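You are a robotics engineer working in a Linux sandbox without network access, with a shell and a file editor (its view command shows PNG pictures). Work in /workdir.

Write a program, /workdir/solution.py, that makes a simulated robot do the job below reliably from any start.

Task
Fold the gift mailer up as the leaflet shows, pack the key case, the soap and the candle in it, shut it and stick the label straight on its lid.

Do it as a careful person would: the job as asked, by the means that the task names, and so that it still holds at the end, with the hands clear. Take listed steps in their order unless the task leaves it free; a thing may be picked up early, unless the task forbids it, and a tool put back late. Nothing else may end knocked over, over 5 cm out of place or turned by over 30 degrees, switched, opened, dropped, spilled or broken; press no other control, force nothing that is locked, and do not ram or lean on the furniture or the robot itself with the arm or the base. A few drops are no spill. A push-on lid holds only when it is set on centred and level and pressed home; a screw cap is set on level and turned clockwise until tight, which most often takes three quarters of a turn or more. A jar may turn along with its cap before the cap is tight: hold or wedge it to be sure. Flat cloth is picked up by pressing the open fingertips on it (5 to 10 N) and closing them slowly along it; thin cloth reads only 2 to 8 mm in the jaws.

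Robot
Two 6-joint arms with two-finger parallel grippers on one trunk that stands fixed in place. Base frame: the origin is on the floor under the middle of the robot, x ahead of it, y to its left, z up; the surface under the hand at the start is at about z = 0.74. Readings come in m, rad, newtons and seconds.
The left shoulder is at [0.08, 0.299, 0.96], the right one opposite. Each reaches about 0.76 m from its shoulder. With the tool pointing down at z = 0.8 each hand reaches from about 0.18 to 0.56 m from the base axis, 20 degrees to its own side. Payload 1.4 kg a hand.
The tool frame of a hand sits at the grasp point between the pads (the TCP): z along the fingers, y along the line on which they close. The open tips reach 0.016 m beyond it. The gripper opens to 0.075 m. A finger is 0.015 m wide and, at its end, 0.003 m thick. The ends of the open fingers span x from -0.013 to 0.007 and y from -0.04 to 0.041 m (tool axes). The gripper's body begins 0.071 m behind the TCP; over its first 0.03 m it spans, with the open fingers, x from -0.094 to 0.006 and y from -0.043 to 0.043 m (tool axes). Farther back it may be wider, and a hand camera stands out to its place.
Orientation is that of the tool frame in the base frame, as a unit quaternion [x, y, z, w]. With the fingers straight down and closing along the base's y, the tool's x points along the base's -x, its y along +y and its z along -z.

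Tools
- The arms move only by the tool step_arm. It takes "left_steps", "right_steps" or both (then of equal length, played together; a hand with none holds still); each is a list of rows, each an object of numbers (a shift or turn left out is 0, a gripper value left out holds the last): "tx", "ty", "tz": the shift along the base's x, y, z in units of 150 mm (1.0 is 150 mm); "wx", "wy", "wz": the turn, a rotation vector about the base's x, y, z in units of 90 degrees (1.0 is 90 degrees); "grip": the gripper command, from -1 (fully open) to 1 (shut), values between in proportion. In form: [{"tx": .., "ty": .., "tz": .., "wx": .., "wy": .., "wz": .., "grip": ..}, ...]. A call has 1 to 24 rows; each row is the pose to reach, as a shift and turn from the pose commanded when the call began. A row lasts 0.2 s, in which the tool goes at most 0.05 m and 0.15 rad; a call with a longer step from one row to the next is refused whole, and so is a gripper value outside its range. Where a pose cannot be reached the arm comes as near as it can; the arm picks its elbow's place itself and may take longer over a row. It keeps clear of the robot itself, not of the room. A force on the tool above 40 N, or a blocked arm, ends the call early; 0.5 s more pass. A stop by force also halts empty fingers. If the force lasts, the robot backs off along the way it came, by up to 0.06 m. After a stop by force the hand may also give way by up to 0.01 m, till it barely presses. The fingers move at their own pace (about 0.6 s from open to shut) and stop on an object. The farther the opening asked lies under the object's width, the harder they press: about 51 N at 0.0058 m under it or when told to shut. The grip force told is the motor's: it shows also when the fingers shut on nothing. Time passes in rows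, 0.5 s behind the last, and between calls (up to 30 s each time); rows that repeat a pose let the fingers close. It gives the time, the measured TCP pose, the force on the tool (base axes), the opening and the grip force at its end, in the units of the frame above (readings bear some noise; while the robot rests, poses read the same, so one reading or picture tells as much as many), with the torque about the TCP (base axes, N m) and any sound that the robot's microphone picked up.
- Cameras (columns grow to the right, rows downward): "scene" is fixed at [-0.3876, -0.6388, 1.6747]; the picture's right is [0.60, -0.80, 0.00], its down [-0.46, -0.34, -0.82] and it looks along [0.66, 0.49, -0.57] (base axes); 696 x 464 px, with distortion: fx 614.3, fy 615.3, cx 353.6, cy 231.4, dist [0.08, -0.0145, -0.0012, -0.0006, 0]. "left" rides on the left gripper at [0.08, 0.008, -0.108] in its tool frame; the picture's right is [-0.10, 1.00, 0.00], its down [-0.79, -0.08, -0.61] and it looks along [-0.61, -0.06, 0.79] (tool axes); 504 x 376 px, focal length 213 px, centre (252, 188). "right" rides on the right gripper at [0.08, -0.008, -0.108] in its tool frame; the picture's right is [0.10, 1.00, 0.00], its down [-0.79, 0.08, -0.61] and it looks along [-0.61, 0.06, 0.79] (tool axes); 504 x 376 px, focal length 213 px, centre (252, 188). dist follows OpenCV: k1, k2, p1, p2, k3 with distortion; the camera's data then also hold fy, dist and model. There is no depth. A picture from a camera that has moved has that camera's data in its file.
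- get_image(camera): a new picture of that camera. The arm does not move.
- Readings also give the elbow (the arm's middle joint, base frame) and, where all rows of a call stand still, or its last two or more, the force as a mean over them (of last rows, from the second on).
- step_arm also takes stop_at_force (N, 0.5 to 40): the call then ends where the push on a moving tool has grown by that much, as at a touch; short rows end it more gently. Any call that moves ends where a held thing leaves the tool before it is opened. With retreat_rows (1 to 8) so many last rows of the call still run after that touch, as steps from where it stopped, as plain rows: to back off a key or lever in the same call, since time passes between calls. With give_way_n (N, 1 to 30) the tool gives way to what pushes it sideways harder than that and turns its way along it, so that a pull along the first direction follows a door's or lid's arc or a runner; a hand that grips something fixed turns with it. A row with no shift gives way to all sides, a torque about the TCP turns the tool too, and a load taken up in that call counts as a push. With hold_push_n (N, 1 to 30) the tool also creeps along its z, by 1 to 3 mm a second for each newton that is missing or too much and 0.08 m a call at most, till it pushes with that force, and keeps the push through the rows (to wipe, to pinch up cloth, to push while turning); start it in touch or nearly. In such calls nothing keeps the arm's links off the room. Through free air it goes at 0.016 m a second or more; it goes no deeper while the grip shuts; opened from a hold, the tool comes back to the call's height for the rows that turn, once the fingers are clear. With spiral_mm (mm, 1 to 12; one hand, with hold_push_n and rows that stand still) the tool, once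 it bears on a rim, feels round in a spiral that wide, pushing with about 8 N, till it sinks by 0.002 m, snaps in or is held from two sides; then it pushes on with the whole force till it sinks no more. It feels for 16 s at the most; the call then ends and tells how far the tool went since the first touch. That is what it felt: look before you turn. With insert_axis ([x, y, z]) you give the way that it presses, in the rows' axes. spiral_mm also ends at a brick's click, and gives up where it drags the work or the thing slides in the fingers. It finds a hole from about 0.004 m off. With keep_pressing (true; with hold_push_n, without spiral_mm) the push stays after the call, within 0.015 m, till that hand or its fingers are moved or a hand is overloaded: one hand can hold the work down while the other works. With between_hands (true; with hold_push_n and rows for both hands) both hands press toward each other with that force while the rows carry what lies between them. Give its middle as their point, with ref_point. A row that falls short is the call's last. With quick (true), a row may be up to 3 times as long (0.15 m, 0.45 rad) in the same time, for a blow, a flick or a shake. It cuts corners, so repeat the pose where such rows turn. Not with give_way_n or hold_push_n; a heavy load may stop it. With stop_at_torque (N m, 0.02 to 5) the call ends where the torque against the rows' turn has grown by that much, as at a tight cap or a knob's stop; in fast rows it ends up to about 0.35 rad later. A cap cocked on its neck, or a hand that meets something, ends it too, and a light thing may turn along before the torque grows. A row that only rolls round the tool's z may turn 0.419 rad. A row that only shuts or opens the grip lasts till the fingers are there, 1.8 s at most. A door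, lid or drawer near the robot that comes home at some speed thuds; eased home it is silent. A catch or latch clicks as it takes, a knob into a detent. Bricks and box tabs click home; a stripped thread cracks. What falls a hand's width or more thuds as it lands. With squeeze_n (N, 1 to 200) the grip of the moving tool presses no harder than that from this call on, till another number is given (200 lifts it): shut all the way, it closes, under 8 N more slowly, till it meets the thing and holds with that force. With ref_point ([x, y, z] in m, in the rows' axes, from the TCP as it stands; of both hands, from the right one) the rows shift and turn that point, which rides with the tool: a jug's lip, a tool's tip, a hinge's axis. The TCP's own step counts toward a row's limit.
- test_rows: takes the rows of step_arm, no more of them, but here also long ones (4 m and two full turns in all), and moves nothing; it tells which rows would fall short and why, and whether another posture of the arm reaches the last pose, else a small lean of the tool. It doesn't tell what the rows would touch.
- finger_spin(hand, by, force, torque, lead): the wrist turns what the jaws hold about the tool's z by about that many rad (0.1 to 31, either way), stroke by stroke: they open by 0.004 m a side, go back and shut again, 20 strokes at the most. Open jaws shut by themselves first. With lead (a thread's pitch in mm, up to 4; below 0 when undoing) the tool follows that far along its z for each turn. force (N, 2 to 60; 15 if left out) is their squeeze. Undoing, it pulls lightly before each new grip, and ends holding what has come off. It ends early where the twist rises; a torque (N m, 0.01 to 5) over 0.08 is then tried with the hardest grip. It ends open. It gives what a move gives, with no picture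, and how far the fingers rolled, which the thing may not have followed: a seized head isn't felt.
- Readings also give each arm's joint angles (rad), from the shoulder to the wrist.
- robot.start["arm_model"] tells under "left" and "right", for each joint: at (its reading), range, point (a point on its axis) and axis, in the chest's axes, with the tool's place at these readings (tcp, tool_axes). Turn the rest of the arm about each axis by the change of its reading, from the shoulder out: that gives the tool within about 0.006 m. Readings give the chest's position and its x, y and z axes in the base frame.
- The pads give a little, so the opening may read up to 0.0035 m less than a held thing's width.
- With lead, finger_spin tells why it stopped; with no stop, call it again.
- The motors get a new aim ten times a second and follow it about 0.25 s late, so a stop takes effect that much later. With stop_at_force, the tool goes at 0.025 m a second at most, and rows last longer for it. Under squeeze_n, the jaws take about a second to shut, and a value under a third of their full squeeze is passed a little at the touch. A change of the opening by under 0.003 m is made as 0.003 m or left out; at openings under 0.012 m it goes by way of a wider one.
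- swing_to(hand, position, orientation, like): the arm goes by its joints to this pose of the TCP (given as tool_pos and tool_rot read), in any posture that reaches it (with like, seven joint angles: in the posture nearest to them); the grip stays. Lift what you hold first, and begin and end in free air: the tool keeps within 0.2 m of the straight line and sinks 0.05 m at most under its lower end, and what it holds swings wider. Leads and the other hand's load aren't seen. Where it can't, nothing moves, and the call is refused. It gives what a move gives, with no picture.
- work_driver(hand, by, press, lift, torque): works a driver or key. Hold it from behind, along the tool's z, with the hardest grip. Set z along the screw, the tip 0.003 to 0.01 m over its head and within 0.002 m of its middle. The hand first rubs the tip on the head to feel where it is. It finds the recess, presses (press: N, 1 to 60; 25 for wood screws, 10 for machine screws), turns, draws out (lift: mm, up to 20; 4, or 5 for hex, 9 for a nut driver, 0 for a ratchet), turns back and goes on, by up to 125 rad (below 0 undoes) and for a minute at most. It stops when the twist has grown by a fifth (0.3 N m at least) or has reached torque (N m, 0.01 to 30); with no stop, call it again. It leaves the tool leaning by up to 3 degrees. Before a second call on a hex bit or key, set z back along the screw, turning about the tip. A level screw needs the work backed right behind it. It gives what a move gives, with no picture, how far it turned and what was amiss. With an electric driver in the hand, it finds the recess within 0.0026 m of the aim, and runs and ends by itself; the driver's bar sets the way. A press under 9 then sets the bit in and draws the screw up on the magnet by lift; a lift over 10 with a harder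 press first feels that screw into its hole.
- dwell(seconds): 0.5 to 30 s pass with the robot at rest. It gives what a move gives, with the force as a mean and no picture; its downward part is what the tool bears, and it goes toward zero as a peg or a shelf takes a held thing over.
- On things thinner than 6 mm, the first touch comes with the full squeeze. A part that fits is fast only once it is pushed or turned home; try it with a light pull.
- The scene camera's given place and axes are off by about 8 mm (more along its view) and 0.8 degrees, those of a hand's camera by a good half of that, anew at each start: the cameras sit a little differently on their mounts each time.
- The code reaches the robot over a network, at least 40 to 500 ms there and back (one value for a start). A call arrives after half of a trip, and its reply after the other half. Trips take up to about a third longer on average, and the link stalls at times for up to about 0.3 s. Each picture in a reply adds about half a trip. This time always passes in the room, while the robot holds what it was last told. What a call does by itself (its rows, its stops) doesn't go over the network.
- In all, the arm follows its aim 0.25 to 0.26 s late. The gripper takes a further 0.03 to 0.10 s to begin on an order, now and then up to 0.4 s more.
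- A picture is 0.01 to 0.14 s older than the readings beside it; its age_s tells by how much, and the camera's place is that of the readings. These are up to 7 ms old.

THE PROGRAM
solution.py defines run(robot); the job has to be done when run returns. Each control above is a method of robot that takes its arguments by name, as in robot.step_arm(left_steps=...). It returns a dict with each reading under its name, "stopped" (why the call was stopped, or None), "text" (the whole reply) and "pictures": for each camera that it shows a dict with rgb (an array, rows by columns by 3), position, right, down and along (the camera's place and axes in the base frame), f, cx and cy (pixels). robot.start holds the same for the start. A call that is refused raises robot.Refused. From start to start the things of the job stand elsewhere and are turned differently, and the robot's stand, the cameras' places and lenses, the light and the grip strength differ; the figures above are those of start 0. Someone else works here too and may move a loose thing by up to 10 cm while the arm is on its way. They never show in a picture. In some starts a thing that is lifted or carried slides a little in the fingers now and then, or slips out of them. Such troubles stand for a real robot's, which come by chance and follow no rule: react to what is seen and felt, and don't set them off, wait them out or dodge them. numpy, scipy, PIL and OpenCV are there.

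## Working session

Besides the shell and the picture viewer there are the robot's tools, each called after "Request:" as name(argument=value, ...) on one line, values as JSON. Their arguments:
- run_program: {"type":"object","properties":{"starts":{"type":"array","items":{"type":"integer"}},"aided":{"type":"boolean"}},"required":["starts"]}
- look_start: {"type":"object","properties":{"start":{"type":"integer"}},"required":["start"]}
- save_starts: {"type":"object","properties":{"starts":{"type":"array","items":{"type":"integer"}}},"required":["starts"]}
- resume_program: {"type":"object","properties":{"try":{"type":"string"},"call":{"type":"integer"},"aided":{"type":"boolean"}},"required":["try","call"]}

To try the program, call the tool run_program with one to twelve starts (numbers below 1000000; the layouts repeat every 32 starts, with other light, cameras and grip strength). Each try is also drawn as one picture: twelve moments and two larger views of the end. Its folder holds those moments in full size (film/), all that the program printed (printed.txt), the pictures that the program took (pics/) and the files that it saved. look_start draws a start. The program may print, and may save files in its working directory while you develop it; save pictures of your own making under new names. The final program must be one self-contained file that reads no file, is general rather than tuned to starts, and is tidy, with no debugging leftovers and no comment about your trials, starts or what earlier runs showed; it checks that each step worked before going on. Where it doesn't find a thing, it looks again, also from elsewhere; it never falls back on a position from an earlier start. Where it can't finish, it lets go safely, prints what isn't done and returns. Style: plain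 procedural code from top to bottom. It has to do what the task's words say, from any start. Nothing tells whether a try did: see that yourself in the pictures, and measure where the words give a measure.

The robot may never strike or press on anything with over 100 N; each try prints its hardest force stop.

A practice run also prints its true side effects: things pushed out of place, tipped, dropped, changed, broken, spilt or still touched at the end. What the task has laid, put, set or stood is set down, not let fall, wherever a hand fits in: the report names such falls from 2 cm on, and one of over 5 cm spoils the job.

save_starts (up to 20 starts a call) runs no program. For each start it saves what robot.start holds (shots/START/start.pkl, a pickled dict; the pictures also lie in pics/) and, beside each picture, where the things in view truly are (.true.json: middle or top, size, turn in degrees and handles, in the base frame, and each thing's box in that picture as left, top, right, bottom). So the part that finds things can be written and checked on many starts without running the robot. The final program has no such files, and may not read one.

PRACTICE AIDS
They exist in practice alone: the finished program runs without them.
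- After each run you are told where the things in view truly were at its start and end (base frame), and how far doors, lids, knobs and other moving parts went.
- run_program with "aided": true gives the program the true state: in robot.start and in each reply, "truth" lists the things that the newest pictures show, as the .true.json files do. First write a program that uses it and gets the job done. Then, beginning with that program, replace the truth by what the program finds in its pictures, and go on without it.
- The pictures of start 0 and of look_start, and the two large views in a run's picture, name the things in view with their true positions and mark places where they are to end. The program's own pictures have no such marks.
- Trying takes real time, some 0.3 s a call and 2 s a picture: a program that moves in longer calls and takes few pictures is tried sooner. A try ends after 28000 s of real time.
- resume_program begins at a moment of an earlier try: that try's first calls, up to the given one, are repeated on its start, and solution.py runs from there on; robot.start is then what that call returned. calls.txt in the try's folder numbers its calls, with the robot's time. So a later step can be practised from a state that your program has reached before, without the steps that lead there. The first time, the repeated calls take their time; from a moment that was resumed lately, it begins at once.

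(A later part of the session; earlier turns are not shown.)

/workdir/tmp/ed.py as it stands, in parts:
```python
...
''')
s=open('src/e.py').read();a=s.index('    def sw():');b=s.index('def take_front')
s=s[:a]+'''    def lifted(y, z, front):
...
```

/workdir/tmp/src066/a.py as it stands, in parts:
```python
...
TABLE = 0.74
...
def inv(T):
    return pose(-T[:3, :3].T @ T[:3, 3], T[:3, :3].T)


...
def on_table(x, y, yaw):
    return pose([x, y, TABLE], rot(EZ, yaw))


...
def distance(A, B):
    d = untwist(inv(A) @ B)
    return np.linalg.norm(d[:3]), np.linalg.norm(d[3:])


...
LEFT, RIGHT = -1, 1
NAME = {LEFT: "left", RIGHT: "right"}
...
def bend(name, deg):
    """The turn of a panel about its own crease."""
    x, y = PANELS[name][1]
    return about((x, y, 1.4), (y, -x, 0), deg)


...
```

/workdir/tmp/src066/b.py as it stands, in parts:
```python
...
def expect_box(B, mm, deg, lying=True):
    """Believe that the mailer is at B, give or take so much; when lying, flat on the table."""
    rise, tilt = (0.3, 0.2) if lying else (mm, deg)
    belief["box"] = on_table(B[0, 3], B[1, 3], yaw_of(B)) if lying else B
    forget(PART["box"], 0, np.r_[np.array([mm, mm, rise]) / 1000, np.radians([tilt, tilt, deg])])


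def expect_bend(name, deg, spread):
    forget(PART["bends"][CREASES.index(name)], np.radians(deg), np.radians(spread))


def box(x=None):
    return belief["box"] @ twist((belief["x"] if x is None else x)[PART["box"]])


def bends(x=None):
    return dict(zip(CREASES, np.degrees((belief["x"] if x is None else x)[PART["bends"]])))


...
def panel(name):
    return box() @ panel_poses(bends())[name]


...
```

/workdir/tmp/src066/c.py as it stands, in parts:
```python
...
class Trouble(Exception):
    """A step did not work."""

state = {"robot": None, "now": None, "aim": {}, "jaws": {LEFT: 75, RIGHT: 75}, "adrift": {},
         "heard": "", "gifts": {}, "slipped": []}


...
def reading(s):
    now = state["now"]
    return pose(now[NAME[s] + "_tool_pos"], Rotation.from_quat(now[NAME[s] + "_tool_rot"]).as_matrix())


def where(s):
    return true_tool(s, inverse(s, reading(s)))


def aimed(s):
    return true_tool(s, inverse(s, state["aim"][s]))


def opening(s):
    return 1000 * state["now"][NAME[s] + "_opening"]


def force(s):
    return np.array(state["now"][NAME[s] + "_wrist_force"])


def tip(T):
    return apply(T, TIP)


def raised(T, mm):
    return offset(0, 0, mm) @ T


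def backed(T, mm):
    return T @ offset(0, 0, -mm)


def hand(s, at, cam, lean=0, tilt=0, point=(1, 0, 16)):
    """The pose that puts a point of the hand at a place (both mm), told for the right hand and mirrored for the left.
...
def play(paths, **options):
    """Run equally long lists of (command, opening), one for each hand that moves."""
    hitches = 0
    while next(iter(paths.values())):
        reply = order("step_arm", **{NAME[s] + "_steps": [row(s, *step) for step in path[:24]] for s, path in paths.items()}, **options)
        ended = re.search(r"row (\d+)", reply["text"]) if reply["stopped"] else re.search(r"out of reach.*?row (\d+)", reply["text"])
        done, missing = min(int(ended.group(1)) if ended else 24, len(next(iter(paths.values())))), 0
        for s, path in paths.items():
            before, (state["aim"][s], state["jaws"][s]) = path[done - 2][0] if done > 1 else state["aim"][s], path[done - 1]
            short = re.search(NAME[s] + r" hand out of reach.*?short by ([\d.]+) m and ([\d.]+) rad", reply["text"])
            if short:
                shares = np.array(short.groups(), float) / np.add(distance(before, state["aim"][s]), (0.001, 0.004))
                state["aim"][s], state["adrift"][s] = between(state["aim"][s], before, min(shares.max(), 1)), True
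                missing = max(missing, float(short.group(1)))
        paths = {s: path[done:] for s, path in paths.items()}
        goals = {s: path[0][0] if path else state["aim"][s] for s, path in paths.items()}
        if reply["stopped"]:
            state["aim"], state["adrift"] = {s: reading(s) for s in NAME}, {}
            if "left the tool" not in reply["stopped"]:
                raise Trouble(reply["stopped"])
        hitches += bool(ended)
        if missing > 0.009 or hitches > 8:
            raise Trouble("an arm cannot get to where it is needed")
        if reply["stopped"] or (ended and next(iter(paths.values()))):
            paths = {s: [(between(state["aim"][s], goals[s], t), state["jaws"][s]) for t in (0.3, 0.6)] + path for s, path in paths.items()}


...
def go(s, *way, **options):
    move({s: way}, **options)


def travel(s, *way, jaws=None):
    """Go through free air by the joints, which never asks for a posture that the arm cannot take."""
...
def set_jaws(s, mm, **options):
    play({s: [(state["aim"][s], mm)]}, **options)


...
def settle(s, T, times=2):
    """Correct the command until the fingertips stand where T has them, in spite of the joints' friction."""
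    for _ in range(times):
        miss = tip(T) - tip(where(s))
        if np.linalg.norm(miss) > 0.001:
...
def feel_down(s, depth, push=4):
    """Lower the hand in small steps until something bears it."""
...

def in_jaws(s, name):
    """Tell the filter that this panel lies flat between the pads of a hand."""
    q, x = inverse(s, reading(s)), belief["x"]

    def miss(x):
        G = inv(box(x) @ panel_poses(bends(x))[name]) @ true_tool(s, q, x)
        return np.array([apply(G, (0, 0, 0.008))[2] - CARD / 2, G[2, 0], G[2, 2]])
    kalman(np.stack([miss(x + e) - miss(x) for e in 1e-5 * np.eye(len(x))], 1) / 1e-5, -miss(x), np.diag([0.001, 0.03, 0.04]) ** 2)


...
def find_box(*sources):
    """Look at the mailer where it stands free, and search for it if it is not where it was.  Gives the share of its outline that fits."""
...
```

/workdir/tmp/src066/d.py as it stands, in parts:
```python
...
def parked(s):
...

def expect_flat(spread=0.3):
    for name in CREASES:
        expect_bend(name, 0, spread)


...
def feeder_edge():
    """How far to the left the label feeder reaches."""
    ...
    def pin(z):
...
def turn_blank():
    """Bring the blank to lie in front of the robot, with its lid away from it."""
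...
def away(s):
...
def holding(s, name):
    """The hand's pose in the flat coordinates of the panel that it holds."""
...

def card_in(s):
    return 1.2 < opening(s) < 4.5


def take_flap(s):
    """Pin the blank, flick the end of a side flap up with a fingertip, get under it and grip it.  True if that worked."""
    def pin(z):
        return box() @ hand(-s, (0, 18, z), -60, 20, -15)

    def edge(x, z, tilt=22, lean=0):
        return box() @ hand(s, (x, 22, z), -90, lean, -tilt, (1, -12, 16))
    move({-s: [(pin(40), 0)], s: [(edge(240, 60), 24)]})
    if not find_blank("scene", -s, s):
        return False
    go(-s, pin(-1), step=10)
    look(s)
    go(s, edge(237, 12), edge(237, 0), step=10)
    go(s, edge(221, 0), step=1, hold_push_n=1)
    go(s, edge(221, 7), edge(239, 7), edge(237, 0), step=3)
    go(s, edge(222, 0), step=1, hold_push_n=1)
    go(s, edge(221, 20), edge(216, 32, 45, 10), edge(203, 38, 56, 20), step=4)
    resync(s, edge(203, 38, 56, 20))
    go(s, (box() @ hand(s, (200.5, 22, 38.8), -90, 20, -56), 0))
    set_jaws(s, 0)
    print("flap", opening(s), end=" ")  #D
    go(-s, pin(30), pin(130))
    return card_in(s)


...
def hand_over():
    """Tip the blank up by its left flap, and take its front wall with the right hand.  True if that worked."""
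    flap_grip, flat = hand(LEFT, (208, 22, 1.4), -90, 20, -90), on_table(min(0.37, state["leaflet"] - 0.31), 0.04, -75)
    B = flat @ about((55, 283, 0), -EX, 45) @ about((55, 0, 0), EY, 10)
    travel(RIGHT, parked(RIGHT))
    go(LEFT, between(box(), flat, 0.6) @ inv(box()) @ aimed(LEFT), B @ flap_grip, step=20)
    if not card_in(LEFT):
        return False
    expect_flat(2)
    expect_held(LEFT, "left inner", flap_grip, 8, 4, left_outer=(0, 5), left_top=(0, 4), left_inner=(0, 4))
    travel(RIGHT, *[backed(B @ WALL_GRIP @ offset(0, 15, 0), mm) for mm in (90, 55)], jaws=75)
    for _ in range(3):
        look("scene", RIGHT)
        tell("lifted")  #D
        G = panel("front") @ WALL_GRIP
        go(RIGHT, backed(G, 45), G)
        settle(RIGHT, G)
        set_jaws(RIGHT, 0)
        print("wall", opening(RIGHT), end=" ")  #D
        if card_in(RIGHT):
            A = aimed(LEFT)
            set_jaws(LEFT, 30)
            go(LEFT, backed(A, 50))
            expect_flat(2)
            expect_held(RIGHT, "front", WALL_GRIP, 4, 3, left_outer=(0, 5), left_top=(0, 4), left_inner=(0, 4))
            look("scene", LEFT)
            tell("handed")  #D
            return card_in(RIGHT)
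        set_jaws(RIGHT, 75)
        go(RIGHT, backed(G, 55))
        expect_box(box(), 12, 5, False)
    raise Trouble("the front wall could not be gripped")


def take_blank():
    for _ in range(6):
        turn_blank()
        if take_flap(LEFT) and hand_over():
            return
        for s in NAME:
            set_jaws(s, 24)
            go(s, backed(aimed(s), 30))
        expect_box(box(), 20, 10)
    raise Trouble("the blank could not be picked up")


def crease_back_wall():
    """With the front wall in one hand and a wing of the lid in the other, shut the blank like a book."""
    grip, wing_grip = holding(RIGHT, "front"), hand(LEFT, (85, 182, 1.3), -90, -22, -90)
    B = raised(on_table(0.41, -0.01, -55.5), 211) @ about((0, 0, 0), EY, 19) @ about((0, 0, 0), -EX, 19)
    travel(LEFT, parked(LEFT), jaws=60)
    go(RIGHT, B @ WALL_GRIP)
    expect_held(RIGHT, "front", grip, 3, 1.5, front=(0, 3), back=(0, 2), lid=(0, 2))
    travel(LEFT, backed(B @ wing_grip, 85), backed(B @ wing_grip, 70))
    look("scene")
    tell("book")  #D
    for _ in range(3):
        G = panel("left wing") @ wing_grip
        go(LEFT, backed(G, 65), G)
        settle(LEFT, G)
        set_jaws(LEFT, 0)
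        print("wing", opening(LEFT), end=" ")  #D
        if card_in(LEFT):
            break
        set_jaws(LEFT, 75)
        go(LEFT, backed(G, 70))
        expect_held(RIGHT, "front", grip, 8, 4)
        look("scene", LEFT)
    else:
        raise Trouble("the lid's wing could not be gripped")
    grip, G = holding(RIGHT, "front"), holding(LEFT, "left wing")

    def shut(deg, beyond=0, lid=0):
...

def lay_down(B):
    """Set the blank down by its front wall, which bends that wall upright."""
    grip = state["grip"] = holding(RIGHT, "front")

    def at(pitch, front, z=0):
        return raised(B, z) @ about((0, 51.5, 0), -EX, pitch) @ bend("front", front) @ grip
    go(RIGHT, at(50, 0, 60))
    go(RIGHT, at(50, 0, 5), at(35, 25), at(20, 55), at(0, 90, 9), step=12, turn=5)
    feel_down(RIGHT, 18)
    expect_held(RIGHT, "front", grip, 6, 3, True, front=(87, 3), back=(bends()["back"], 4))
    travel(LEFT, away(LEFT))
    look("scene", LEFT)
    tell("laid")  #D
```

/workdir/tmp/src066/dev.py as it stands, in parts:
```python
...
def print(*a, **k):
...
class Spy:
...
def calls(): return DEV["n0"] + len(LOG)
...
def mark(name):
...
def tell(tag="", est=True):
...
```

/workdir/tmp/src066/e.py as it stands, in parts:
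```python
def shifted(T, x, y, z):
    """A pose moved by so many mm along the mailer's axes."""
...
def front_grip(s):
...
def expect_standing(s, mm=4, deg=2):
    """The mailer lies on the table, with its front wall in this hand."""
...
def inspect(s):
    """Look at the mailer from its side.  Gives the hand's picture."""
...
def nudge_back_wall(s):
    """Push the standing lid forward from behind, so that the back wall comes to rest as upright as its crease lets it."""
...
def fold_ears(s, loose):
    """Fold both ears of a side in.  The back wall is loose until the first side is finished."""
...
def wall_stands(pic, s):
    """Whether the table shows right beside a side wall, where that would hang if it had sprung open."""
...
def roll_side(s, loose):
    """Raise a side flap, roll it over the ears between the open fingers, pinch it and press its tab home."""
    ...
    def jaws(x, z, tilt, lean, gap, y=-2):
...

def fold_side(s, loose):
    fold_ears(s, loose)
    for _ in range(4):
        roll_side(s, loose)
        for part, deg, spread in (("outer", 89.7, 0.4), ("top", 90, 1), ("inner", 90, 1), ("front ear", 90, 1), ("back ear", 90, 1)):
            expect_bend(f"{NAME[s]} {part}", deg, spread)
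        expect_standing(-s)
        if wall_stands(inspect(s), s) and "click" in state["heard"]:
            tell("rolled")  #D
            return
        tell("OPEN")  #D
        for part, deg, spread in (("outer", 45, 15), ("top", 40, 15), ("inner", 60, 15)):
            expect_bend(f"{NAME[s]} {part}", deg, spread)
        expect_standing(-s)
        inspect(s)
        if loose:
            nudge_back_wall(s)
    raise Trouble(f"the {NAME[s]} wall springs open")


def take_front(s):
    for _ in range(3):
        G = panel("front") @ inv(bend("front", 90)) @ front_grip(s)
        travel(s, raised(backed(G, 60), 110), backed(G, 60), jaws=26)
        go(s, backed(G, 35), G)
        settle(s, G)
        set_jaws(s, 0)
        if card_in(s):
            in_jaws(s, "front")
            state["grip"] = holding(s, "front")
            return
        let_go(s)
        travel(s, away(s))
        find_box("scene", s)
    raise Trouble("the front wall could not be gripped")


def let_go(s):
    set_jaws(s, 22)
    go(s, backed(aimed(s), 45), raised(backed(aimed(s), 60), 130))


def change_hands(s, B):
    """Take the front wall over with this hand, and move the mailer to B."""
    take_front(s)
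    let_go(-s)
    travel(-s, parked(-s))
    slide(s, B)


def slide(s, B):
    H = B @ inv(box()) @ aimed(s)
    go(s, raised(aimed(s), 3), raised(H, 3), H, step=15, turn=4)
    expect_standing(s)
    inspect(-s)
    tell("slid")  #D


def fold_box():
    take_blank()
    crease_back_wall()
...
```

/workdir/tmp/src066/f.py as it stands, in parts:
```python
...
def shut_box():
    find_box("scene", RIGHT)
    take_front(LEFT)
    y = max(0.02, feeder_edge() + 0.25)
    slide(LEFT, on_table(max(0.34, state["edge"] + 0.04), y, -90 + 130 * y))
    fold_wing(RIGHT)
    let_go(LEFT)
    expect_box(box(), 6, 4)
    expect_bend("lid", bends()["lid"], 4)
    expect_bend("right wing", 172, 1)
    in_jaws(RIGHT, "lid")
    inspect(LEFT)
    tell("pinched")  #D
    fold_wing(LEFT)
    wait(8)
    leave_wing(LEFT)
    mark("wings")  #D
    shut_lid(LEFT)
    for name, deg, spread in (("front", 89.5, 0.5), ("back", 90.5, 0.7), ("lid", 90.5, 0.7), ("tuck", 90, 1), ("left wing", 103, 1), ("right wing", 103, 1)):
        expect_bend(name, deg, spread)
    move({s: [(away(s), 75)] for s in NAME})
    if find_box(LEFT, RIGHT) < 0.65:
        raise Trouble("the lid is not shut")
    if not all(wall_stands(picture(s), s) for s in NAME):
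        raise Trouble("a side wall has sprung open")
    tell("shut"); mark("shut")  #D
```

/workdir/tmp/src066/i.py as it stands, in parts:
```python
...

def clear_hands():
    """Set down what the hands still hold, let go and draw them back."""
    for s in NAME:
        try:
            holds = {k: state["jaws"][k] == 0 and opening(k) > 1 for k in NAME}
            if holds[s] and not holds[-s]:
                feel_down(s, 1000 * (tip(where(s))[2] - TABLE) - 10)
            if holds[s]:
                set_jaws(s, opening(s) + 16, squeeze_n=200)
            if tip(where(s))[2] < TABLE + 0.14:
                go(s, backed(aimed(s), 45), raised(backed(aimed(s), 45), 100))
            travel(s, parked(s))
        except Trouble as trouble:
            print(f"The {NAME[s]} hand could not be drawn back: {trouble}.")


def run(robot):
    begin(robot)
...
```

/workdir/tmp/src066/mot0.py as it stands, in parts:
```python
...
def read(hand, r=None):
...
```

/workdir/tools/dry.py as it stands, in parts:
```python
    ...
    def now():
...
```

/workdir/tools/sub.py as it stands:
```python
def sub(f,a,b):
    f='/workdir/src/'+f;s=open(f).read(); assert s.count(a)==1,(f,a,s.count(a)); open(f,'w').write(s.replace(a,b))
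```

```bash
cd /workdir && python3 - <<'E'
import sys; sys.path.insert(0,'tools')
from sub import sub
sub('c.py','''state = {"robot": None, "now": None, "aim": {}, "jaws": {LEFT: 75, RIGHT: 75}, "adrift": {},
         "heard": "", "gifts": {}, "slipped": []}
''','''class Dropped(Trouble):
    """The mailer has slipped out of a hand."""


state = {"robot": None, "now": None, "aim": {}, "jaws": {LEFT: 75, RIGHT: 75}, "adrift": {},
         "holders": [], "heard": "", "gifts": {}, "slipped": []}
''')
sub('c.py','''            state["aim"], state["adrift"] = {s: reading(s) for s in NAME}, {}
            if "left the tool" not in reply["stopped"]:
                raise Trouble(reply["stopped"])
        hitches += bool(ended)
''','''            jolt = all(distance(reading(s), state["aim"][s])[0] < 0.012 and np.linalg.norm(force(s)) < 12 for s in NAME)
            state["aim"], state["adrift"] = {s: reading(s) for s in NAME}, {}
            if "left the tool" not in reply["stopped"] and (hitches or not jolt):
                raise Trouble(reply["stopped"])
        holders = [s for s in state["holders"] if state["jaws"][s] == 0]
        state["holders"] = [s for s in holders if opening(s) > 1]
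        if state["holders"] != holders:
            raise Dropped("the mailer slipped out of the fingers")
        hitches += bool(ended)
''')
sub('c.py','''def in_jaws(s, name):''','''def grip_card(s):
    """Shut the jaws.  True if they hold one layer of card."""
    set_jaws(s, 0)
    if 1.2 < opening(s) < 4.5:
        state["holders"].append(s)
    return s in state["holders"]


def in_jaws(s, name):''')
sub('d.py','''def card_in(s):
    return 1.2 < opening(s) < 4.5


''','')
sub('d.py','''    set_jaws(s, 0)
    print("flap", opening(s), end=" ")  #D
    go(-s, pin(30), pin(130))
    return card_in(s)
''','''    gripped = grip_card(s)
    print("flap", opening(s), end=" ")  #D
    go(-s, pin(30), pin(130))
    return gripped
''')
sub('d.py','''and take its front wall with the right hand.  True if that worked."""''','''and take its front wall with the right hand."""''')
sub('d.py','''    if not card_in(LEFT):
        return False
    expect_flat(2)
''','''    expect_flat(2)
''')
sub('d.py','''        set_jaws(RIGHT, 0)
        print("wall", opening(RIGHT), end=" ")  #D
        if card_in(RIGHT):
            A = aimed(LEFT)
            set_jaws(LEFT, 30)
            go(LEFT, backed(A, 50))
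''','''        if grip_card(RIGHT):
            print("wall", opening(RIGHT), end=" ")  #D
            set_jaws(LEFT, 30)
            go(LEFT, backed(aimed(LEFT), 50))
''')
sub('d.py','''            return card_in(RIGHT)
''','''            return
''')
sub('d.py','''def take_blank():
    for _ in range(6):
        turn_blank()
        if take_flap(LEFT) and hand_over():
            return
        for s in NAME:
            set_jaws(s, 24)
            go(s, backed(aimed(s), 30))
        expect_box(box(), 20, 10)
    raise Trouble("the blank could not be picked up")


''','')
sub('d.py','''        set_jaws(LEFT, 0)
        print("wing", opening(LEFT), end=" ")  #D
        if card_in(LEFT):
            break
''','''        if grip_card(LEFT):
            print("wing", opening(LEFT), end=" ")  #D
            break
''')
sub('d.py','''def lay_down(B):''','''def take_blank():
    """Pick the blank up and crease its back wall, which leaves its front wall in the right hand."""
    for _ in range(6):
        turn_blank()
        try:
            if take_flap(LEFT):
                hand_over()
                crease_back_wall()
                return
        except Trouble as trouble:
            print(f"The blank is taken anew: {trouble}.")
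        clear_hands()
        expect_box(on_table(0.4, 0.03, -75), 20, 10)
    raise Trouble("the blank could not be picked up")


def lay_down(B):''')
sub('i.py','''def clear_hands():
    """Set down what the hands still hold, let go and draw them back."""
    for s in NAME:
        try:
            holds = {k: state["jaws"][k] == 0 and opening(k) > 1 for k in NAME}
            if holds[s] and not holds[-s]:
                feel_down(s, 1000 * (tip(where(s))[2] - TABLE) - 10)
            if holds[s]:
                set_jaws(s, opening(s) + 16, squeeze_n=200)
            if tip(where(s))[2] < TABLE + 0.14:
                go(s, backed(aimed(s), 45), raised(backed(aimed(s), 45), 100))
            travel(s, parked(s))
        except Trouble as trouble:
            print(f"The {NAME[s]} hand could not be drawn back: {trouble}.")


''','')
sub('d.py','''def expect_flat(spread=0.3):''','''def clear_hands():
    """Set down what the hands still hold, let go and draw them back."""
    for s in sorted(NAME, key=lambda s: s in state["holders"]):
        try:
            holds = state["jaws"][s] == 0 and opening(s) > 1
            if holds and -s not in state["holders"]:
                feel_down(s, 1000 * (tip(where(s))[2] - TABLE) - 10)
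            if holds:
                set_jaws(s, opening(s) + 16, squeeze_n=200)
            if holds or tip(where(s))[2] < TABLE + 0.14:
                go(s, backed(aimed(s), 45), raised(backed(aimed(s), 45), 100))
            travel(s, parked(s))
        except Trouble as trouble:
            print(f"The {NAME[s]} hand could not be drawn back: {trouble}.")


def expect_flat(spread=0.3):''')
s=open('src/e.py').read()
i=s.index('def fold_side(s, loose):')
s=s[:i]+'''def take_front(s):
    for _ in range(3):
        G = panel("front") @ inv(bend("front", 90)) @ front_grip(s)
        travel(s, raised(backed(G, 60), 110), backed(G, 60), jaws=26)
        go(s, backed(G, 35), G)
        settle(s, G)
        if grip_card(s):
            in_jaws(s, "front")
            state["grip"] = holding(s, "front")
            return
        let_go(s)
        travel(s, away(s))
        find_box("scene", s)
    raise Trouble("the front wall could not be gripped")


def let_go(s):
    set_jaws(s, 22)
    go(s, backed(aimed(s), 45), raised(backed(aimed(s), 60), 130))


def find_dropped(s):
    """Find the mailer after it has slipped out of this hand."""
    expect_standing(s)
    expect_bend("front", min(bends()["front"], 85), 6)
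    let_go(s)
    for k in NAME:
        travel(k, away(k))
    find_box("scene", LEFT, RIGHT)
    tell("found")  #D


def slide(s, B):
    """Move the mailer to B by its front wall, which stays in this hand."""
    for _ in range(3):
        if s not in state["holders"]:
            take_front(s)
        H = B @ inv(box()) @ aimed(s)
        try:
            go(s, raised(aimed(s), 3), raised(H, 3), H, step=15, turn=4)
            expect_standing(s)
            inspect(-s)
            tell("slid")  #D
            return
        except Dropped:
            find_dropped(s)
    raise Trouble("the mailer keeps slipping out of the fingers")


def fold_side(s, loose):
    B, word = box(), NAME[s]
    fold_ears(s, loose)
    for _ in range(4):
        try:
            roll_side(s, loose)
            for part, deg, spread in (("outer", 89.7, 0.4), ("top", 90, 1), ("inner", 90, 1), ("front ear", 90, 1), ("back ear", 90, 1)):
                expect_bend(f"{word} {part}", deg, spread)
            expect_standing(-s)
            if wall_stands(inspect(s), s) and "click" in state["heard"]:
                tell("rolled")  #D
                return
            tell("OPEN")  #D
            for part, deg in (("outer", 45), ("top", 40), ("inner", 60)):
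                expect_bend(f"{word} {part}", deg, 15)
            expect_standing(-s)
            inspect(s)
        except Dropped:
            go(s, shifted(aimed(s), 70 * s, 0, 0), shifted(aimed(s), 80 * s, 0, 70))
            expect_bend(word + " outer", max(10, bends()[word + " outer"]), 12)
            find_dropped(-s)
            slide(-s, B)
        if loose:
            nudge_back_wall(s)
    raise Trouble(f"the {word} wall springs open")


def fold_box():
    take_blank()
    y = max(-0.02, feeder_edge() + 0.255)
    lay_down(on_table(0.387, y, -92 + 70 * y))
    mark("laid")  #D
    fold_side(LEFT, True)
    mark("rolled")  #D
    take_front(LEFT)
    let_go(RIGHT)
    travel(RIGHT, parked(RIGHT))
    slide(LEFT, on_table(0.38, max(0.04, feeder_edge() + 0.325), -86))
    fold_side(RIGHT, False)
    mark("rolled2")  #D
'''
open('src/e.py','w').write(s)
sub('f.py','''    take_front(LEFT)
    y = max''','''    y = max''')
E
grep -n "card_in\|change_hands" src/[a-i].py tools/*.py; cat tools/ck.py; cat tools/dry.py | head -80
```

```text
tools/dry.py:64:    for n in 'holds_gift card_in fit_box fit_blank'.split(): g[n]=lambda *a,**k:True
import sys,pickle,base64,zlib,glob
run=sorted(glob.glob(f'/workdir/runs/{sys.argv[1]}*'))[0];L,M,_=pickle.load(open(run+'/log.pkl','rb'))
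open('/workdir/src/saved.py','w').write('SAVED = %r\n'%base64.b64encode(zlib.compress(pickle.dumps(M[sys.argv[2]]))).decode());print(run.split('/')[-1],'call',M[sys.argv[2]][0])
"""dry.py [layouts...]: run solution.py's probe on a kinematic stand-in, and report reach and clearance."""
import os; os.environ.update(OMP_NUM_THREADS="1",OPENBLAS_NUM_THREADS="1")
import sys; sys.path.insert(0,'/workdir/tools')
import body, common, numpy as np, inspect, io, contextlib, pickle, os, collections
from scipy.spatial.transform import Rotation as Rot
BOX=float(os.environ.get('BOX',0));FING=os.environ.get('FING');SRC=open('/workdir/solution.py').read();src=SRC.split('\n')
TH=pickle.load(open('/workdir/tmp/TH.pkl','rb'))
FOOT=[.64,.68,.76,.73,.68,.735,.66,.73,.70,.72,.73,.80,.78,.78,.78,.645,.735,.80,.735,.71,.755,.66,.715,.70,.78,.645,.765,.76,.765,.765,.665,.785]
EDGE=[.008+e for e in (.225,.185,.28,.275,.225,.225,.175,.275,.228,.23,.23,.315,.316,.272,.28,.176,.222,.316,.27,.225,.276,.17,.228,.224,.272,.224,.27,.276,.27,.27,.178,.326)]
REP=collections.defaultdict(list)
def one(N):
    g={};exec(compile(SRC,'solution.py','exec'),g);S=g['state'];t=TH[N];A,inv=g['apply'],g['inv']
    LAB=g['raised'](g['on_table'](*t['label']['centre'][:2],t['label']['yaw']),75);F=inv(LAB@g['offset'](0,26,-37.5))
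    def say(kind,val,note=''): REP[(line(),kind)].append((val,N,note))
    def now():
        r={'stopped':None,'text':'','truth':[],'time':0}
        for s,T in S['aim'].items():
            h=g['NAME'][s];r.update({h+'_tool_pos':T[:3,3],h+'_tool_rot':Rot.from_matrix(T[:3,:3]).as_quat(),h+'_opening':max(S['jaws'][s]/1000,0.002),h+'_wrist_force':np.zeros(3),h+'_grip_force':0})
        return r
    def line():
        f=sys._getframe()
        while f.f_code.co_filename!='solution.py' or f.f_code.co_name in('play','move','go','travel','set_jaws','settle','feel_down','steer','look','expect_held','expect_standing'): f=f.f_back
        return f.f_lineno
    def room(tag,P):
        d=1000*np.linalg.norm(np.maximum(0,abs(A(F,P))-(0.06,0.059,0.0375)),axis=1).min()
        if d<20 and 'label' not in src[line()-1] and not S.get('at label'): say(tag+' feeder',d)
        k=abs(P[:,1]-0.03)<0.25
        if k.any():
            d=1000*(FOOT[N]+0.35*(P[k,2]-0.74)-P[k,0]).min()
            if d<15: say(tag+' leaflet',d)
    def play(paths,**o):
        S['heard']+='click'
        for s,p in paths.items():
            sl=[body.slack(s,T) for T,_ in p];k=int(np.argmin(sl))
            if sl[k]<0.06: say(f'{s} slack',sl[k],body.reach(s,p[k][0]))
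            for a,b in zip([S['aim'][s]]+[k[0] for k in p],[k[0] for k in p]):
                d,a=g['distance'](a,b)
                if d>0.05 or a>0.15: say('LONG ROW',-max(d/0.05,a/0.15));break
        n=len(next(iter(paths.values())));best=(999,);body.belief.update(g['belief'])
        for i in sorted({*range(0,n,3),n-1}):
            T={s:paths[s][i] if s in paths else (S['aim'][s],S['jaws'][s]) for s in(-1,1)}
            C={s:body.cloud(s,g['true_tool'](s,g['inverse'](s,T[s][0])),round(T[s][1]/1000,2)) for s in T}
            if np.linalg.norm(T[-1][0][:3,3]-T[1][0][:3,3])<0.4: best=min(best,body.vs_hand(*C.values()))
            for s in paths:
                room(str(s),np.vstack(list(C[s].values())))
                if BOX:
                    for k,v in body.vs_box(C[s],g['bends'](),BOX).items():
                        if k[:3]!='tip' and (k[:2] not in('f+','f-') or FING): say(f'{s}{k}',v)
        if best[0]<25: say('hands',*best)
        for s,p in paths.items(): S['aim'][s],S['jaws'][s]=p[-1]
        S['now']=now()
    def look(*a):
        T=np.array(list(g['panel_poses'](g['bends']()).values()))[g['RIM_PANEL']]
        room('card',A(g['box'](),np.einsum('nij,nj->ni',T[:,:3,:2],g['RIM'][:,:2])+T[:,:3,3]));return True
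    class R:
        start=None;Refused=KeyError
        def dwell(s,**k): return now()
        def swing_to(s,**k): return now()
    g.update(play=play,Spy=lambda r:r)
    def see_gift(pic,name,c,span,floor=0):
        G=S['gifts'].get(name);return G if G is not None else g['on_table'](*t[name]['centre'][:2],t[name]['yaw'])
    g['see_gift']=see_gift;g['see_label']=lambda pic,L,span,*a,**k:LAB if span>100 else L if span>8 else None
    for n in 'lt gt picture save tell ang brief align'.split(): g[n]=lambda *a,**k:{'score':1}
    for n in 'holds_gift card_in fit_box fit_blank'.split(): g[n]=lambda *a,**k:True
    g['find_box']=g['look']=g['find_blank']=look
    r0=g['restore'];tl=g['take_label']
    def restore(robot):
        r0(robot);S['now']=now();S.setdefault('leaflet',FOOT[N]);S.setdefault('edge',EDGE[N])
    def begin(robot):
        S['robot']=robot;S['aim']={s:g['parked'](s) for s in(-1,1)};S['now']=now()
    def survey():
        g['expect_box'](common.true_flat(list(t.values())),1,1);S['leaflet']=FOOT[N];S['edge']=EDGE[N]
    def take_label():
        S['at label']=1;r=tl();S['at label']=0;return r
    g.update(restore=restore,begin=begin,survey=survey,take_label=take_label)
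    g["true_state"]=lambda:(None,{})
    exec(open('/workdir/tools/stubs.py').read(),g)
    try:
        with contextlib.redirect_stdout(io.StringIO()): g['run'].inner(R())
    except Exception as e:
```

```bash
cd /workdir && python3 - <<'E'
import sys; sys.path.insert(0,'tools')
from sub import sub
sub('d.py','expect_box(on_table(0.4, 0.03, -75), 20, 10)','expect_box(box(), 20, 10)')
s=open('tools/dry.py').read()
s=s.replace("'holds_gift card_in fit_box fit_blank'","'holds_gift fit_box fit_blank'").replace("        S['now']=now()\n    def look","        S['now']=now();S['holders']=[s for s in S['holders'] if S['jaws'][s]==0]\n    def look")
open('tools/dry.py','w').write(s)
E
cat > src/pdrop.py <<'E'
_run = run
def drop(s):
    r = state["robot"].r
    r.step_arm(**{NAME[s] + "_steps": [{"grip": 0.7}]}); r.step_arm(**{NAME[s] + "_steps": [{"grip": 1.0}]})
    DEV["n0"] += 2
    print("INJECTED", DEV["kind"], calls())
_move = move
def move(ways, *a, **k):
    import sys
    f = sys._getframe(1)
    if f.f_code.co_name == "go": f = f.f_back
    name = f.f_code.co_name
    _move(ways, *a, **k)
    DEV.setdefault("cnt", {}); n = DEV["cnt"][name] = DEV["cnt"].get(name, 0) + 1
    if name == "roll_side" and not f.f_locals["loose"]:
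        n = DEV["cnt"]["rr"] = DEV["cnt"].get("rr", 0) + 1; name = "rr"
    for kind in DEV["kind"]:
        if (name, n) == kind:
            drop(state["holders"][0])
@guarded
def run(robot):
    k = int(abs(robot.start["pictures"]["scene"]["position"][0]) * 1e5) % 4
    DEV["kind"] = [[("roll_side", 1), ("slide", 3)], [("hand_over", 1), ("rr", 1)], [("crease_back_wall", 1), ("rr", 2)], [("roll_side", 2), ("slide", 2)]][k]
    _run(Spy(robot))
E
tools/b.sh && python3 tools/dry.py 31 12 6 2>&1 | tail -20; tools/b.sh pdrop.py; rm -rf tmp/src067; cp -r src tmp/src067
```

```text
built
1050 card feeder 7.68  [6] 1 | if not find_blank("scene", -s, s):
1053 card feeder 7.68  [6] 1 | look(s)
1295 1 feeder 17.62  [12] 1 | move({s: [jaws(200, 40, 50, 22, 0, 40), jaws(192, 56, 50, 26, 0, 22), 
1322 hands 21.00 rail/j5 [6, 31] 2 | feel_down(s, 24, 15)
1460 1 slack 0.05 J6:0.05  [6] 1 | go(s, wing_jaws(s, L, 48, 20, 45), wing_jaws(s, L, 90, 5, 60), wing_ja
1878 hands 24.00 rail/rail [6] 1 | go(LEFT, dab(0, y, 8), dab(0, y, 3), step=10)
1879 hands 22.00 rail/rail [6] 1 | feel_down(LEFT, 12)
1880 hands 15.00 rail/f- [6, 12, 31] 3 | go(RIGHT, at(3, 0, 0, 12), at(3, 0, 45, 12), step=2)
1882 hands 12.00 rail/f- [6, 12] 2 | travel(RIGHT, away(RIGHT))
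dry done
built
```

Request:
run_program(starts=[161,162,164,165,167,168,169,170,173,174,175,176], aided=true)

```text
start 161: the program ran to its end; ended at 482 s after 256 calls; force stops 0; side effects: none; picture: runs/067_start161/film.png
truly, at the start (base frame, m): gift mailer middle [0.476, 0.043, 0.741], turned 119.0 degrees; key case middle [0.288, 0.488, 0.748], turned -33.0 degrees; gift mailer inside top [0.472, 0.041, 0.743], turned 119.0 degrees; soap middle [0.304, 0.351, 0.748], turned -180.0 degrees; candle middle [0.408, 0.374, 0.749], turned -90.0 degrees; label middle [0.293, -0.325, 0.815], turned -112.0 degrees; label feeder middle [0.328, -0.34, 0.777], turned -112.0 degrees; gift mailer right inner wall middle [0.381, 0.217, 0.741], turned to -0.0 degrees (shut 90.0, open 0.0); gift mailer right wall top middle [0.399, 0.184, 0.741], turned to -0.0 degrees (shut 90.0, open 0.0); gift mailer right outer wall middle [0.417, 0.151, 0.741], turned to -0.0 degrees (shut 90.0, open 0.0); gift mailer left lid wing middle [0.375, -0.128, 0.741], turned to 0.0 degrees (shut 90.0, open 0.0); gift mailer right front ear middle [0.499, 0.178, 0.741], turned to -0.0 degrees (shut 90.0, open 0.0); gift mailer right back ear middle [0.35, 0.097, 0.741], turned to 0.0 degrees (shut 90.0, open 0.0); gift mailer tuck flap middle [0.255, -0.077, 0.741], turned to -0.0 degrees (shut 90.0, open 0.0); gift mailer right lid wing middle [0.278, 0.052, 0.741], turned to 0.0 degrees (shut 90.0, open 0.0); gift mailer left back ear middle [0.453, -0.092, 0.741], turned to 0.0 degrees (shut 90.0, open 0.0)
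truly, at the end (base frame, m): gift mailer middle [0.449, -0.029, 0.792], turned -91.0 degrees; key case middle [0.288, 0.488, 0.748], turned -33.0 degrees; gift mailer inside top [0.452, -0.029, 0.789], turned -91.0 degrees; soap middle [0.391, 0.563, 0.748], turned -142.0 degrees; candle middle [0.437, 0.451, 0.749], turned -73.0 degrees; label middle [0.293, -0.325, 0.815], turned -112.0 degrees; label feeder middle [0.328, -0.34, 0.777], turned -112.0 degrees; gift mailer right inner wall middle [0.447, -0.227, 0.796], turned to -0.4 degrees (shut 90.0, open 0.0); cream table lamp middle [0.41, -0.75, 0.777], turned -90.0 degrees; gift mailer right wall top middle [0.448, -0.19, 0.795], turned to -0.4 degrees (shut 90.0, open 0.0); gift mailer right front ear middle [0.437, -0.135, 0.872], turned to 0.0 degrees (shut 90.0, open 0.0); gift mailer left inner wall middle [0.454, 0.168, 0.789], turned to 0.6 degrees (shut 90.0, open 0.0); gift mailer right outer wall middle [0.448, -0.152, 0.794], turned to -0.1 degrees (shut 90.0, open 0.0)
truly, parts that move: gift mailer right inner wall turns from 90 (shut) to 0 (open) degrees: -0 at the start, -0.4 to 0.1 on the way, -0.4 at the end; gift mailer right wall top turns from 90 (shut) to 0 (open) degrees: -0 at the start, -0.4 to 0.4 on the way, -0.4 at the end; gift mailer right outer wall turns from 90 (shut) to 0 (open) degrees: -0 at the start, -1.3 to 1.8 on the way, -0.1 at the end; gift mailer left lid wing turns from 90 (shut) to 0 (open) degrees: 0 at the start, -2.5 to 3.2 on the way, 1.1 at the end; gift mailer right front ear turns from 90 (shut) to 0 (open) degrees: -0 at the start, -0 to -0 on the way, 0 at the end; gift mailer right back ear turns from 90 (shut) to 0 (open) degrees: 0 at the start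, -16.3 to 0.6 on the way, -9.1 at the end; gift mailer tuck flap turns from 90 (shut) to 0 (open) degrees: -0 at the start, -0 to 0.7 on the way, 0.6 at the end; gift mailer right lid wing turns from 90 (shut) to 0 (open) degrees: 0 at the start, 0 to 1.3 on the way, 1 at the end
Stopped because the mailer is not to be seen as it should be.  Not done: folding the mailer, packing the gifts, shutting the lid, sticking the label on.
[('fold_box', 1411), ('fold_side', 1399), ('find_dropped', 1358), ('find_box', 755)] 254

start 162: the program ran to its end; ended at 431 s after 218 calls; force stops 0; side effects: none; picture: runs/067_start162/film.png
truly, at the start (base frame, m): gift mailer middle [0.467, -0.005, 0.741], turned -172.0 degrees; key case middle [0.645, 0.223, 0.748], turned 25.0 degrees; gift mailer inside top [0.468, -0.009, 0.743], turned -172.0 degrees; soap middle [0.367, 0.238, 0.748], turned -67.0 degrees; candle middle [0.548, 0.293, 0.749], turned 170.0 degrees; label middle [0.562, -0.402, 0.815], turned -117.0 degrees; gift mailer right wall top middle [0.308, -0.028, 0.741], turned to -0.0 degrees (shut 90.0, open 0.0); gift mailer right outer wall middle [0.346, -0.023, 0.741], turned to -0.0 degrees (shut 90.0, open 0.0); gift mailer right back ear middle [0.373, -0.104, 0.741], turned to 0.0 degrees (shut 90.0, open 0.0); gift mailer right inner wall middle [0.272, -0.033, 0.741], turned to -0.0 degrees (shut 90.0, open 0.0); gift mailer right lid wing middle [0.39, -0.188, 0.741], turned to 0.0 degrees (shut 90.0, open 0.0); gift mailer right front ear middle [0.349, 0.063, 0.741], turned to -0.0 degrees (shut 90.0, open 0.0); gift mailer back wall middle [0.48, -0.091, 0.741], turned to -0.0 degrees (shut 90.0, open 0.0); gift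 mailer lid middle [0.491, -0.174, 0.741], turned to -0.0 degrees (shut 90.0, open 0.0); gift mailer front wall middle [0.455, 0.079, 0.741], turned to 0.0 degrees (shut 90.0, open 0.0); gift mailer tuck flap middle [0.503, -0.254, 0.741], turned to -0.0 degrees (shut 90.0, open 0.0)
truly, at the end (base frame, m): gift mailer middle [0.43, -0.024, 0.742], turned -94.0 degrees; key case middle [0.43, 0.562, 0.748], turned 35.0 degrees; gift mailer inside top [0.434, -0.024, 0.743], turned -94.0 degrees; soap middle [0.34, 0.458, 0.748], turned 28.0 degrees; candle middle [0.487, 0.458, 0.749], turned -175.0 degrees; label middle [0.562, -0.402, 0.815], turned -117.0 degrees; gift mailer right inner wall middle [0.416, -0.221, 0.742], turned to -0.3 degrees (shut 90.0, open 0.0); gift mailer right wall top middle [0.419, -0.184, 0.742], turned to -0.3 degrees (shut 90.0, open 0.0); gift mailer right front ear middle [0.346, -0.125, 0.763], turned to -0.0 degrees (shut 90.0, open 0.0); label feeder middle [0.596, -0.42, 0.777], turned -117.0 degrees; gift mailer left inner wall middle [0.445, 0.174, 0.742], turned to 0.6 degrees (shut 90.0, open 0.0); gift mailer right lid wing middle [0.492, -0.131, 0.858], turned to 1.0 degrees (shut 90.0, open 0.0); gift mailer right outer wall middle [0.421, -0.146, 0.742], turned to 0.3 degrees (shut 90.0, open 0.0)
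truly, parts that move: gift mailer right wall top turns from 90 (shut) to 0 (open) degrees: -0 at the start, -0.3 to 0.2 on the way, -0.3 at the end; gift mailer right outer wall turns from 90 (shut) to 0 (open) degrees: -0 at the start, -1.4 to 1.5 on the way, 0.3 at the end; gift mailer right back ear turns from 90 (shut) to 0 (open) degrees: 0 at the start, -19 to 0.6 on the way, -11.8 at the end; gift mailer right inner wall turns from 90 (shut) to 0 (open) degrees: -0 at the start, -0.3 to 0.2 on the way, -0.3 at the end; gift mailer right lid wing turns from 90 (shut) to 0 (open) degrees: 0 at the start, 0 to 1.3 on the way, 1 at the end; gift mailer right front ear turns from 90 (shut) to 0 (open) degrees: -0 at the start, -0 to -0 on the way, -0 at the end; gift mailer back wall turns from 90 (shut) to 0 (open) degrees: -0 at the start, -0.2 to 97.1 on the way, 81.3 at the end; gift mailer lid turns from 90 (shut) to 0 (open) degrees: -0 at the start, -8.6 to 36.6 on the way, -0.7 at the end
Stopped because the mailer is not to be seen as it should be.  Not done: folding the mailer, packing the gifts, shutting the lid, sticking the label on.
[('fold_box', 1411), ('fold_side', 1399), ('find_dropped', 1358), ('find_box', 755)] 216

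start 164: the program ran to its end; ended at 429 s after 245 calls; force stops 0; side effects: none; picture: runs/067_start164/film.png
truly, at the start (base frame, m): gift mailer middle [0.378, 0.09, 0.741], turned -72.0 degrees; key case middle [0.446, 0.409, 0.748], turned 5.0 degrees; gift mailer inside top [0.382, 0.091, 0.743], turned -72.0 degrees; soap middle [0.615, 0.397, 0.748], turned 32.0 degrees; candle middle [0.33, 0.457, 0.749], turned 157.0 degrees; label middle [0.498, -0.233, 0.815], turned -118.0 degrees; gift mailer left inner wall middle [0.316, 0.278, 0.741], turned to -0.0 degrees (shut 90.0, open 0.0); gift mailer right front ear middle [0.331, -0.039, 0.741], turned to -0.0 degrees (shut 90.0, open 0.0); gift mailer left wall top middle [0.328, 0.242, 0.741], turned to -0.0 degrees (shut 90.0, open 0.0); gift mailer front wall middle [0.296, 0.063, 0.741], turned to 0.0 degrees (shut 90.0, open 0.0); gift mailer left outer wall middle [0.34, 0.206, 0.741], turned to -0.0 degrees (shut 90.0, open 0.0); gift mailer left back ear middle [0.425, 0.218, 0.741], turned to 0.0 degrees (shut 90.0, open 0.0); gift mailer right outer wall middle [0.416, -0.027, 0.741], turned to -0.0 degrees (shut 90.0, open 0.0); gift mailer left front ear middle [0.264, 0.166, 0.741], turned to -0.0 degrees (shut 90.0, open 0.0); gift mailer right wall top middle [0.428, -0.063, 0.741], turned to -0.0 degrees (shut 90.0, open 0.0); gift mailer right inner wall middle [0.439, -0.098, 0.741], turned to -0.0 degrees (shut 90.0, open 0.0)
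truly, at the end (base frame, m): gift mailer middle [0.477, 0.138, 0.741], turned -91.0 degrees; key case middle [0.451, 0.449, 0.748], turned 21.0 degrees; gift mailer inside top [0.481, 0.138, 0.743], turned -91.0 degrees; soap middle [0.507, 0.562, 0.748], turned 31.0 degrees; candle middle [0.33, 0.457, 0.749], turned 157.0 degrees; label middle [0.498, -0.233, 0.815], turned -118.0 degrees; gift mailer left wall top middle [0.478, 0.223, 0.81], turned to 93.2 degrees (shut 90.0, open 0.0); gift mailer left lid wing middle [0.529, 0.24, 0.86], turned to 1.3 degrees (shut 90.0, open 0.0); gift mailer left outer wall middle [0.478, 0.227, 0.776], turned to 89.6 degrees (shut 90.0, open 0.0); cream table lamp middle [0.46, -0.7, 0.777], turned -90.0 degrees; gift mailer left inner wall middle [0.478, 0.219, 0.777], turned to 86.2 degrees (shut 90.0, open 0.0); gift mailer left back ear middle [0.507, 0.223, 0.775], turned to 89.5 degrees (shut 90.0, open 0.0); gift mailer front wall middle [0.426, 0.139, 0.776], turned to 90.0 degrees (shut 90.0, open 0.0); gift mailer tuck flap middle [0.527, 0.138, 0.941], turned to 1.0 degrees (shut 90.0, open 0.0); label feeder middle [0.531, -0.251, 0.777], turned -118.0 degrees; gift mailer lid middle [0.528, 0.137, 0.86], turned to 1.1 degrees (shut 90.0, open 0.0)
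truly, parts that move: gift mailer left inner wall turns from 90 (shut) to 0 (open) degrees: -0 at the start, -3 to 100.2 on the way, 86.2 at the end; gift mailer right front ear turns from 90 (shut) to 0 (open) degrees: -0 at the start, -0 to 172 on the way, 96.7 at the end; gift mailer left wall top turns from 90 (shut) to 0 (open) degrees: -0 at the start, -2.8 to 95.9 on the way, 93.2 at the end; gift mailer front wall turns from 90 (shut) to 0 (open) degrees: 0 at the start, -4.7 to 91.1 on the way, 90 at the end; gift mailer left outer wall turns from 90 (shut) to 0 (open) degrees: -0 at the start, -1.3 to 90.7 on the way, 89.6 at the end; gift mailer left back ear turns from 90 (shut) to 0 (open) degrees: 0 at the start, -37.1 to 172 on the way, 89.5 at the end; gift mailer right outer wall turns from 90 (shut) to 0 (open) degrees: -0 at the start, -1.4 to 1.2 on the way, 0 at the end; gift mailer left front ear turns from 90 (shut) to 0 (open) degrees: -0 at the start, -0 to 172 on the way, 89.5 at the end
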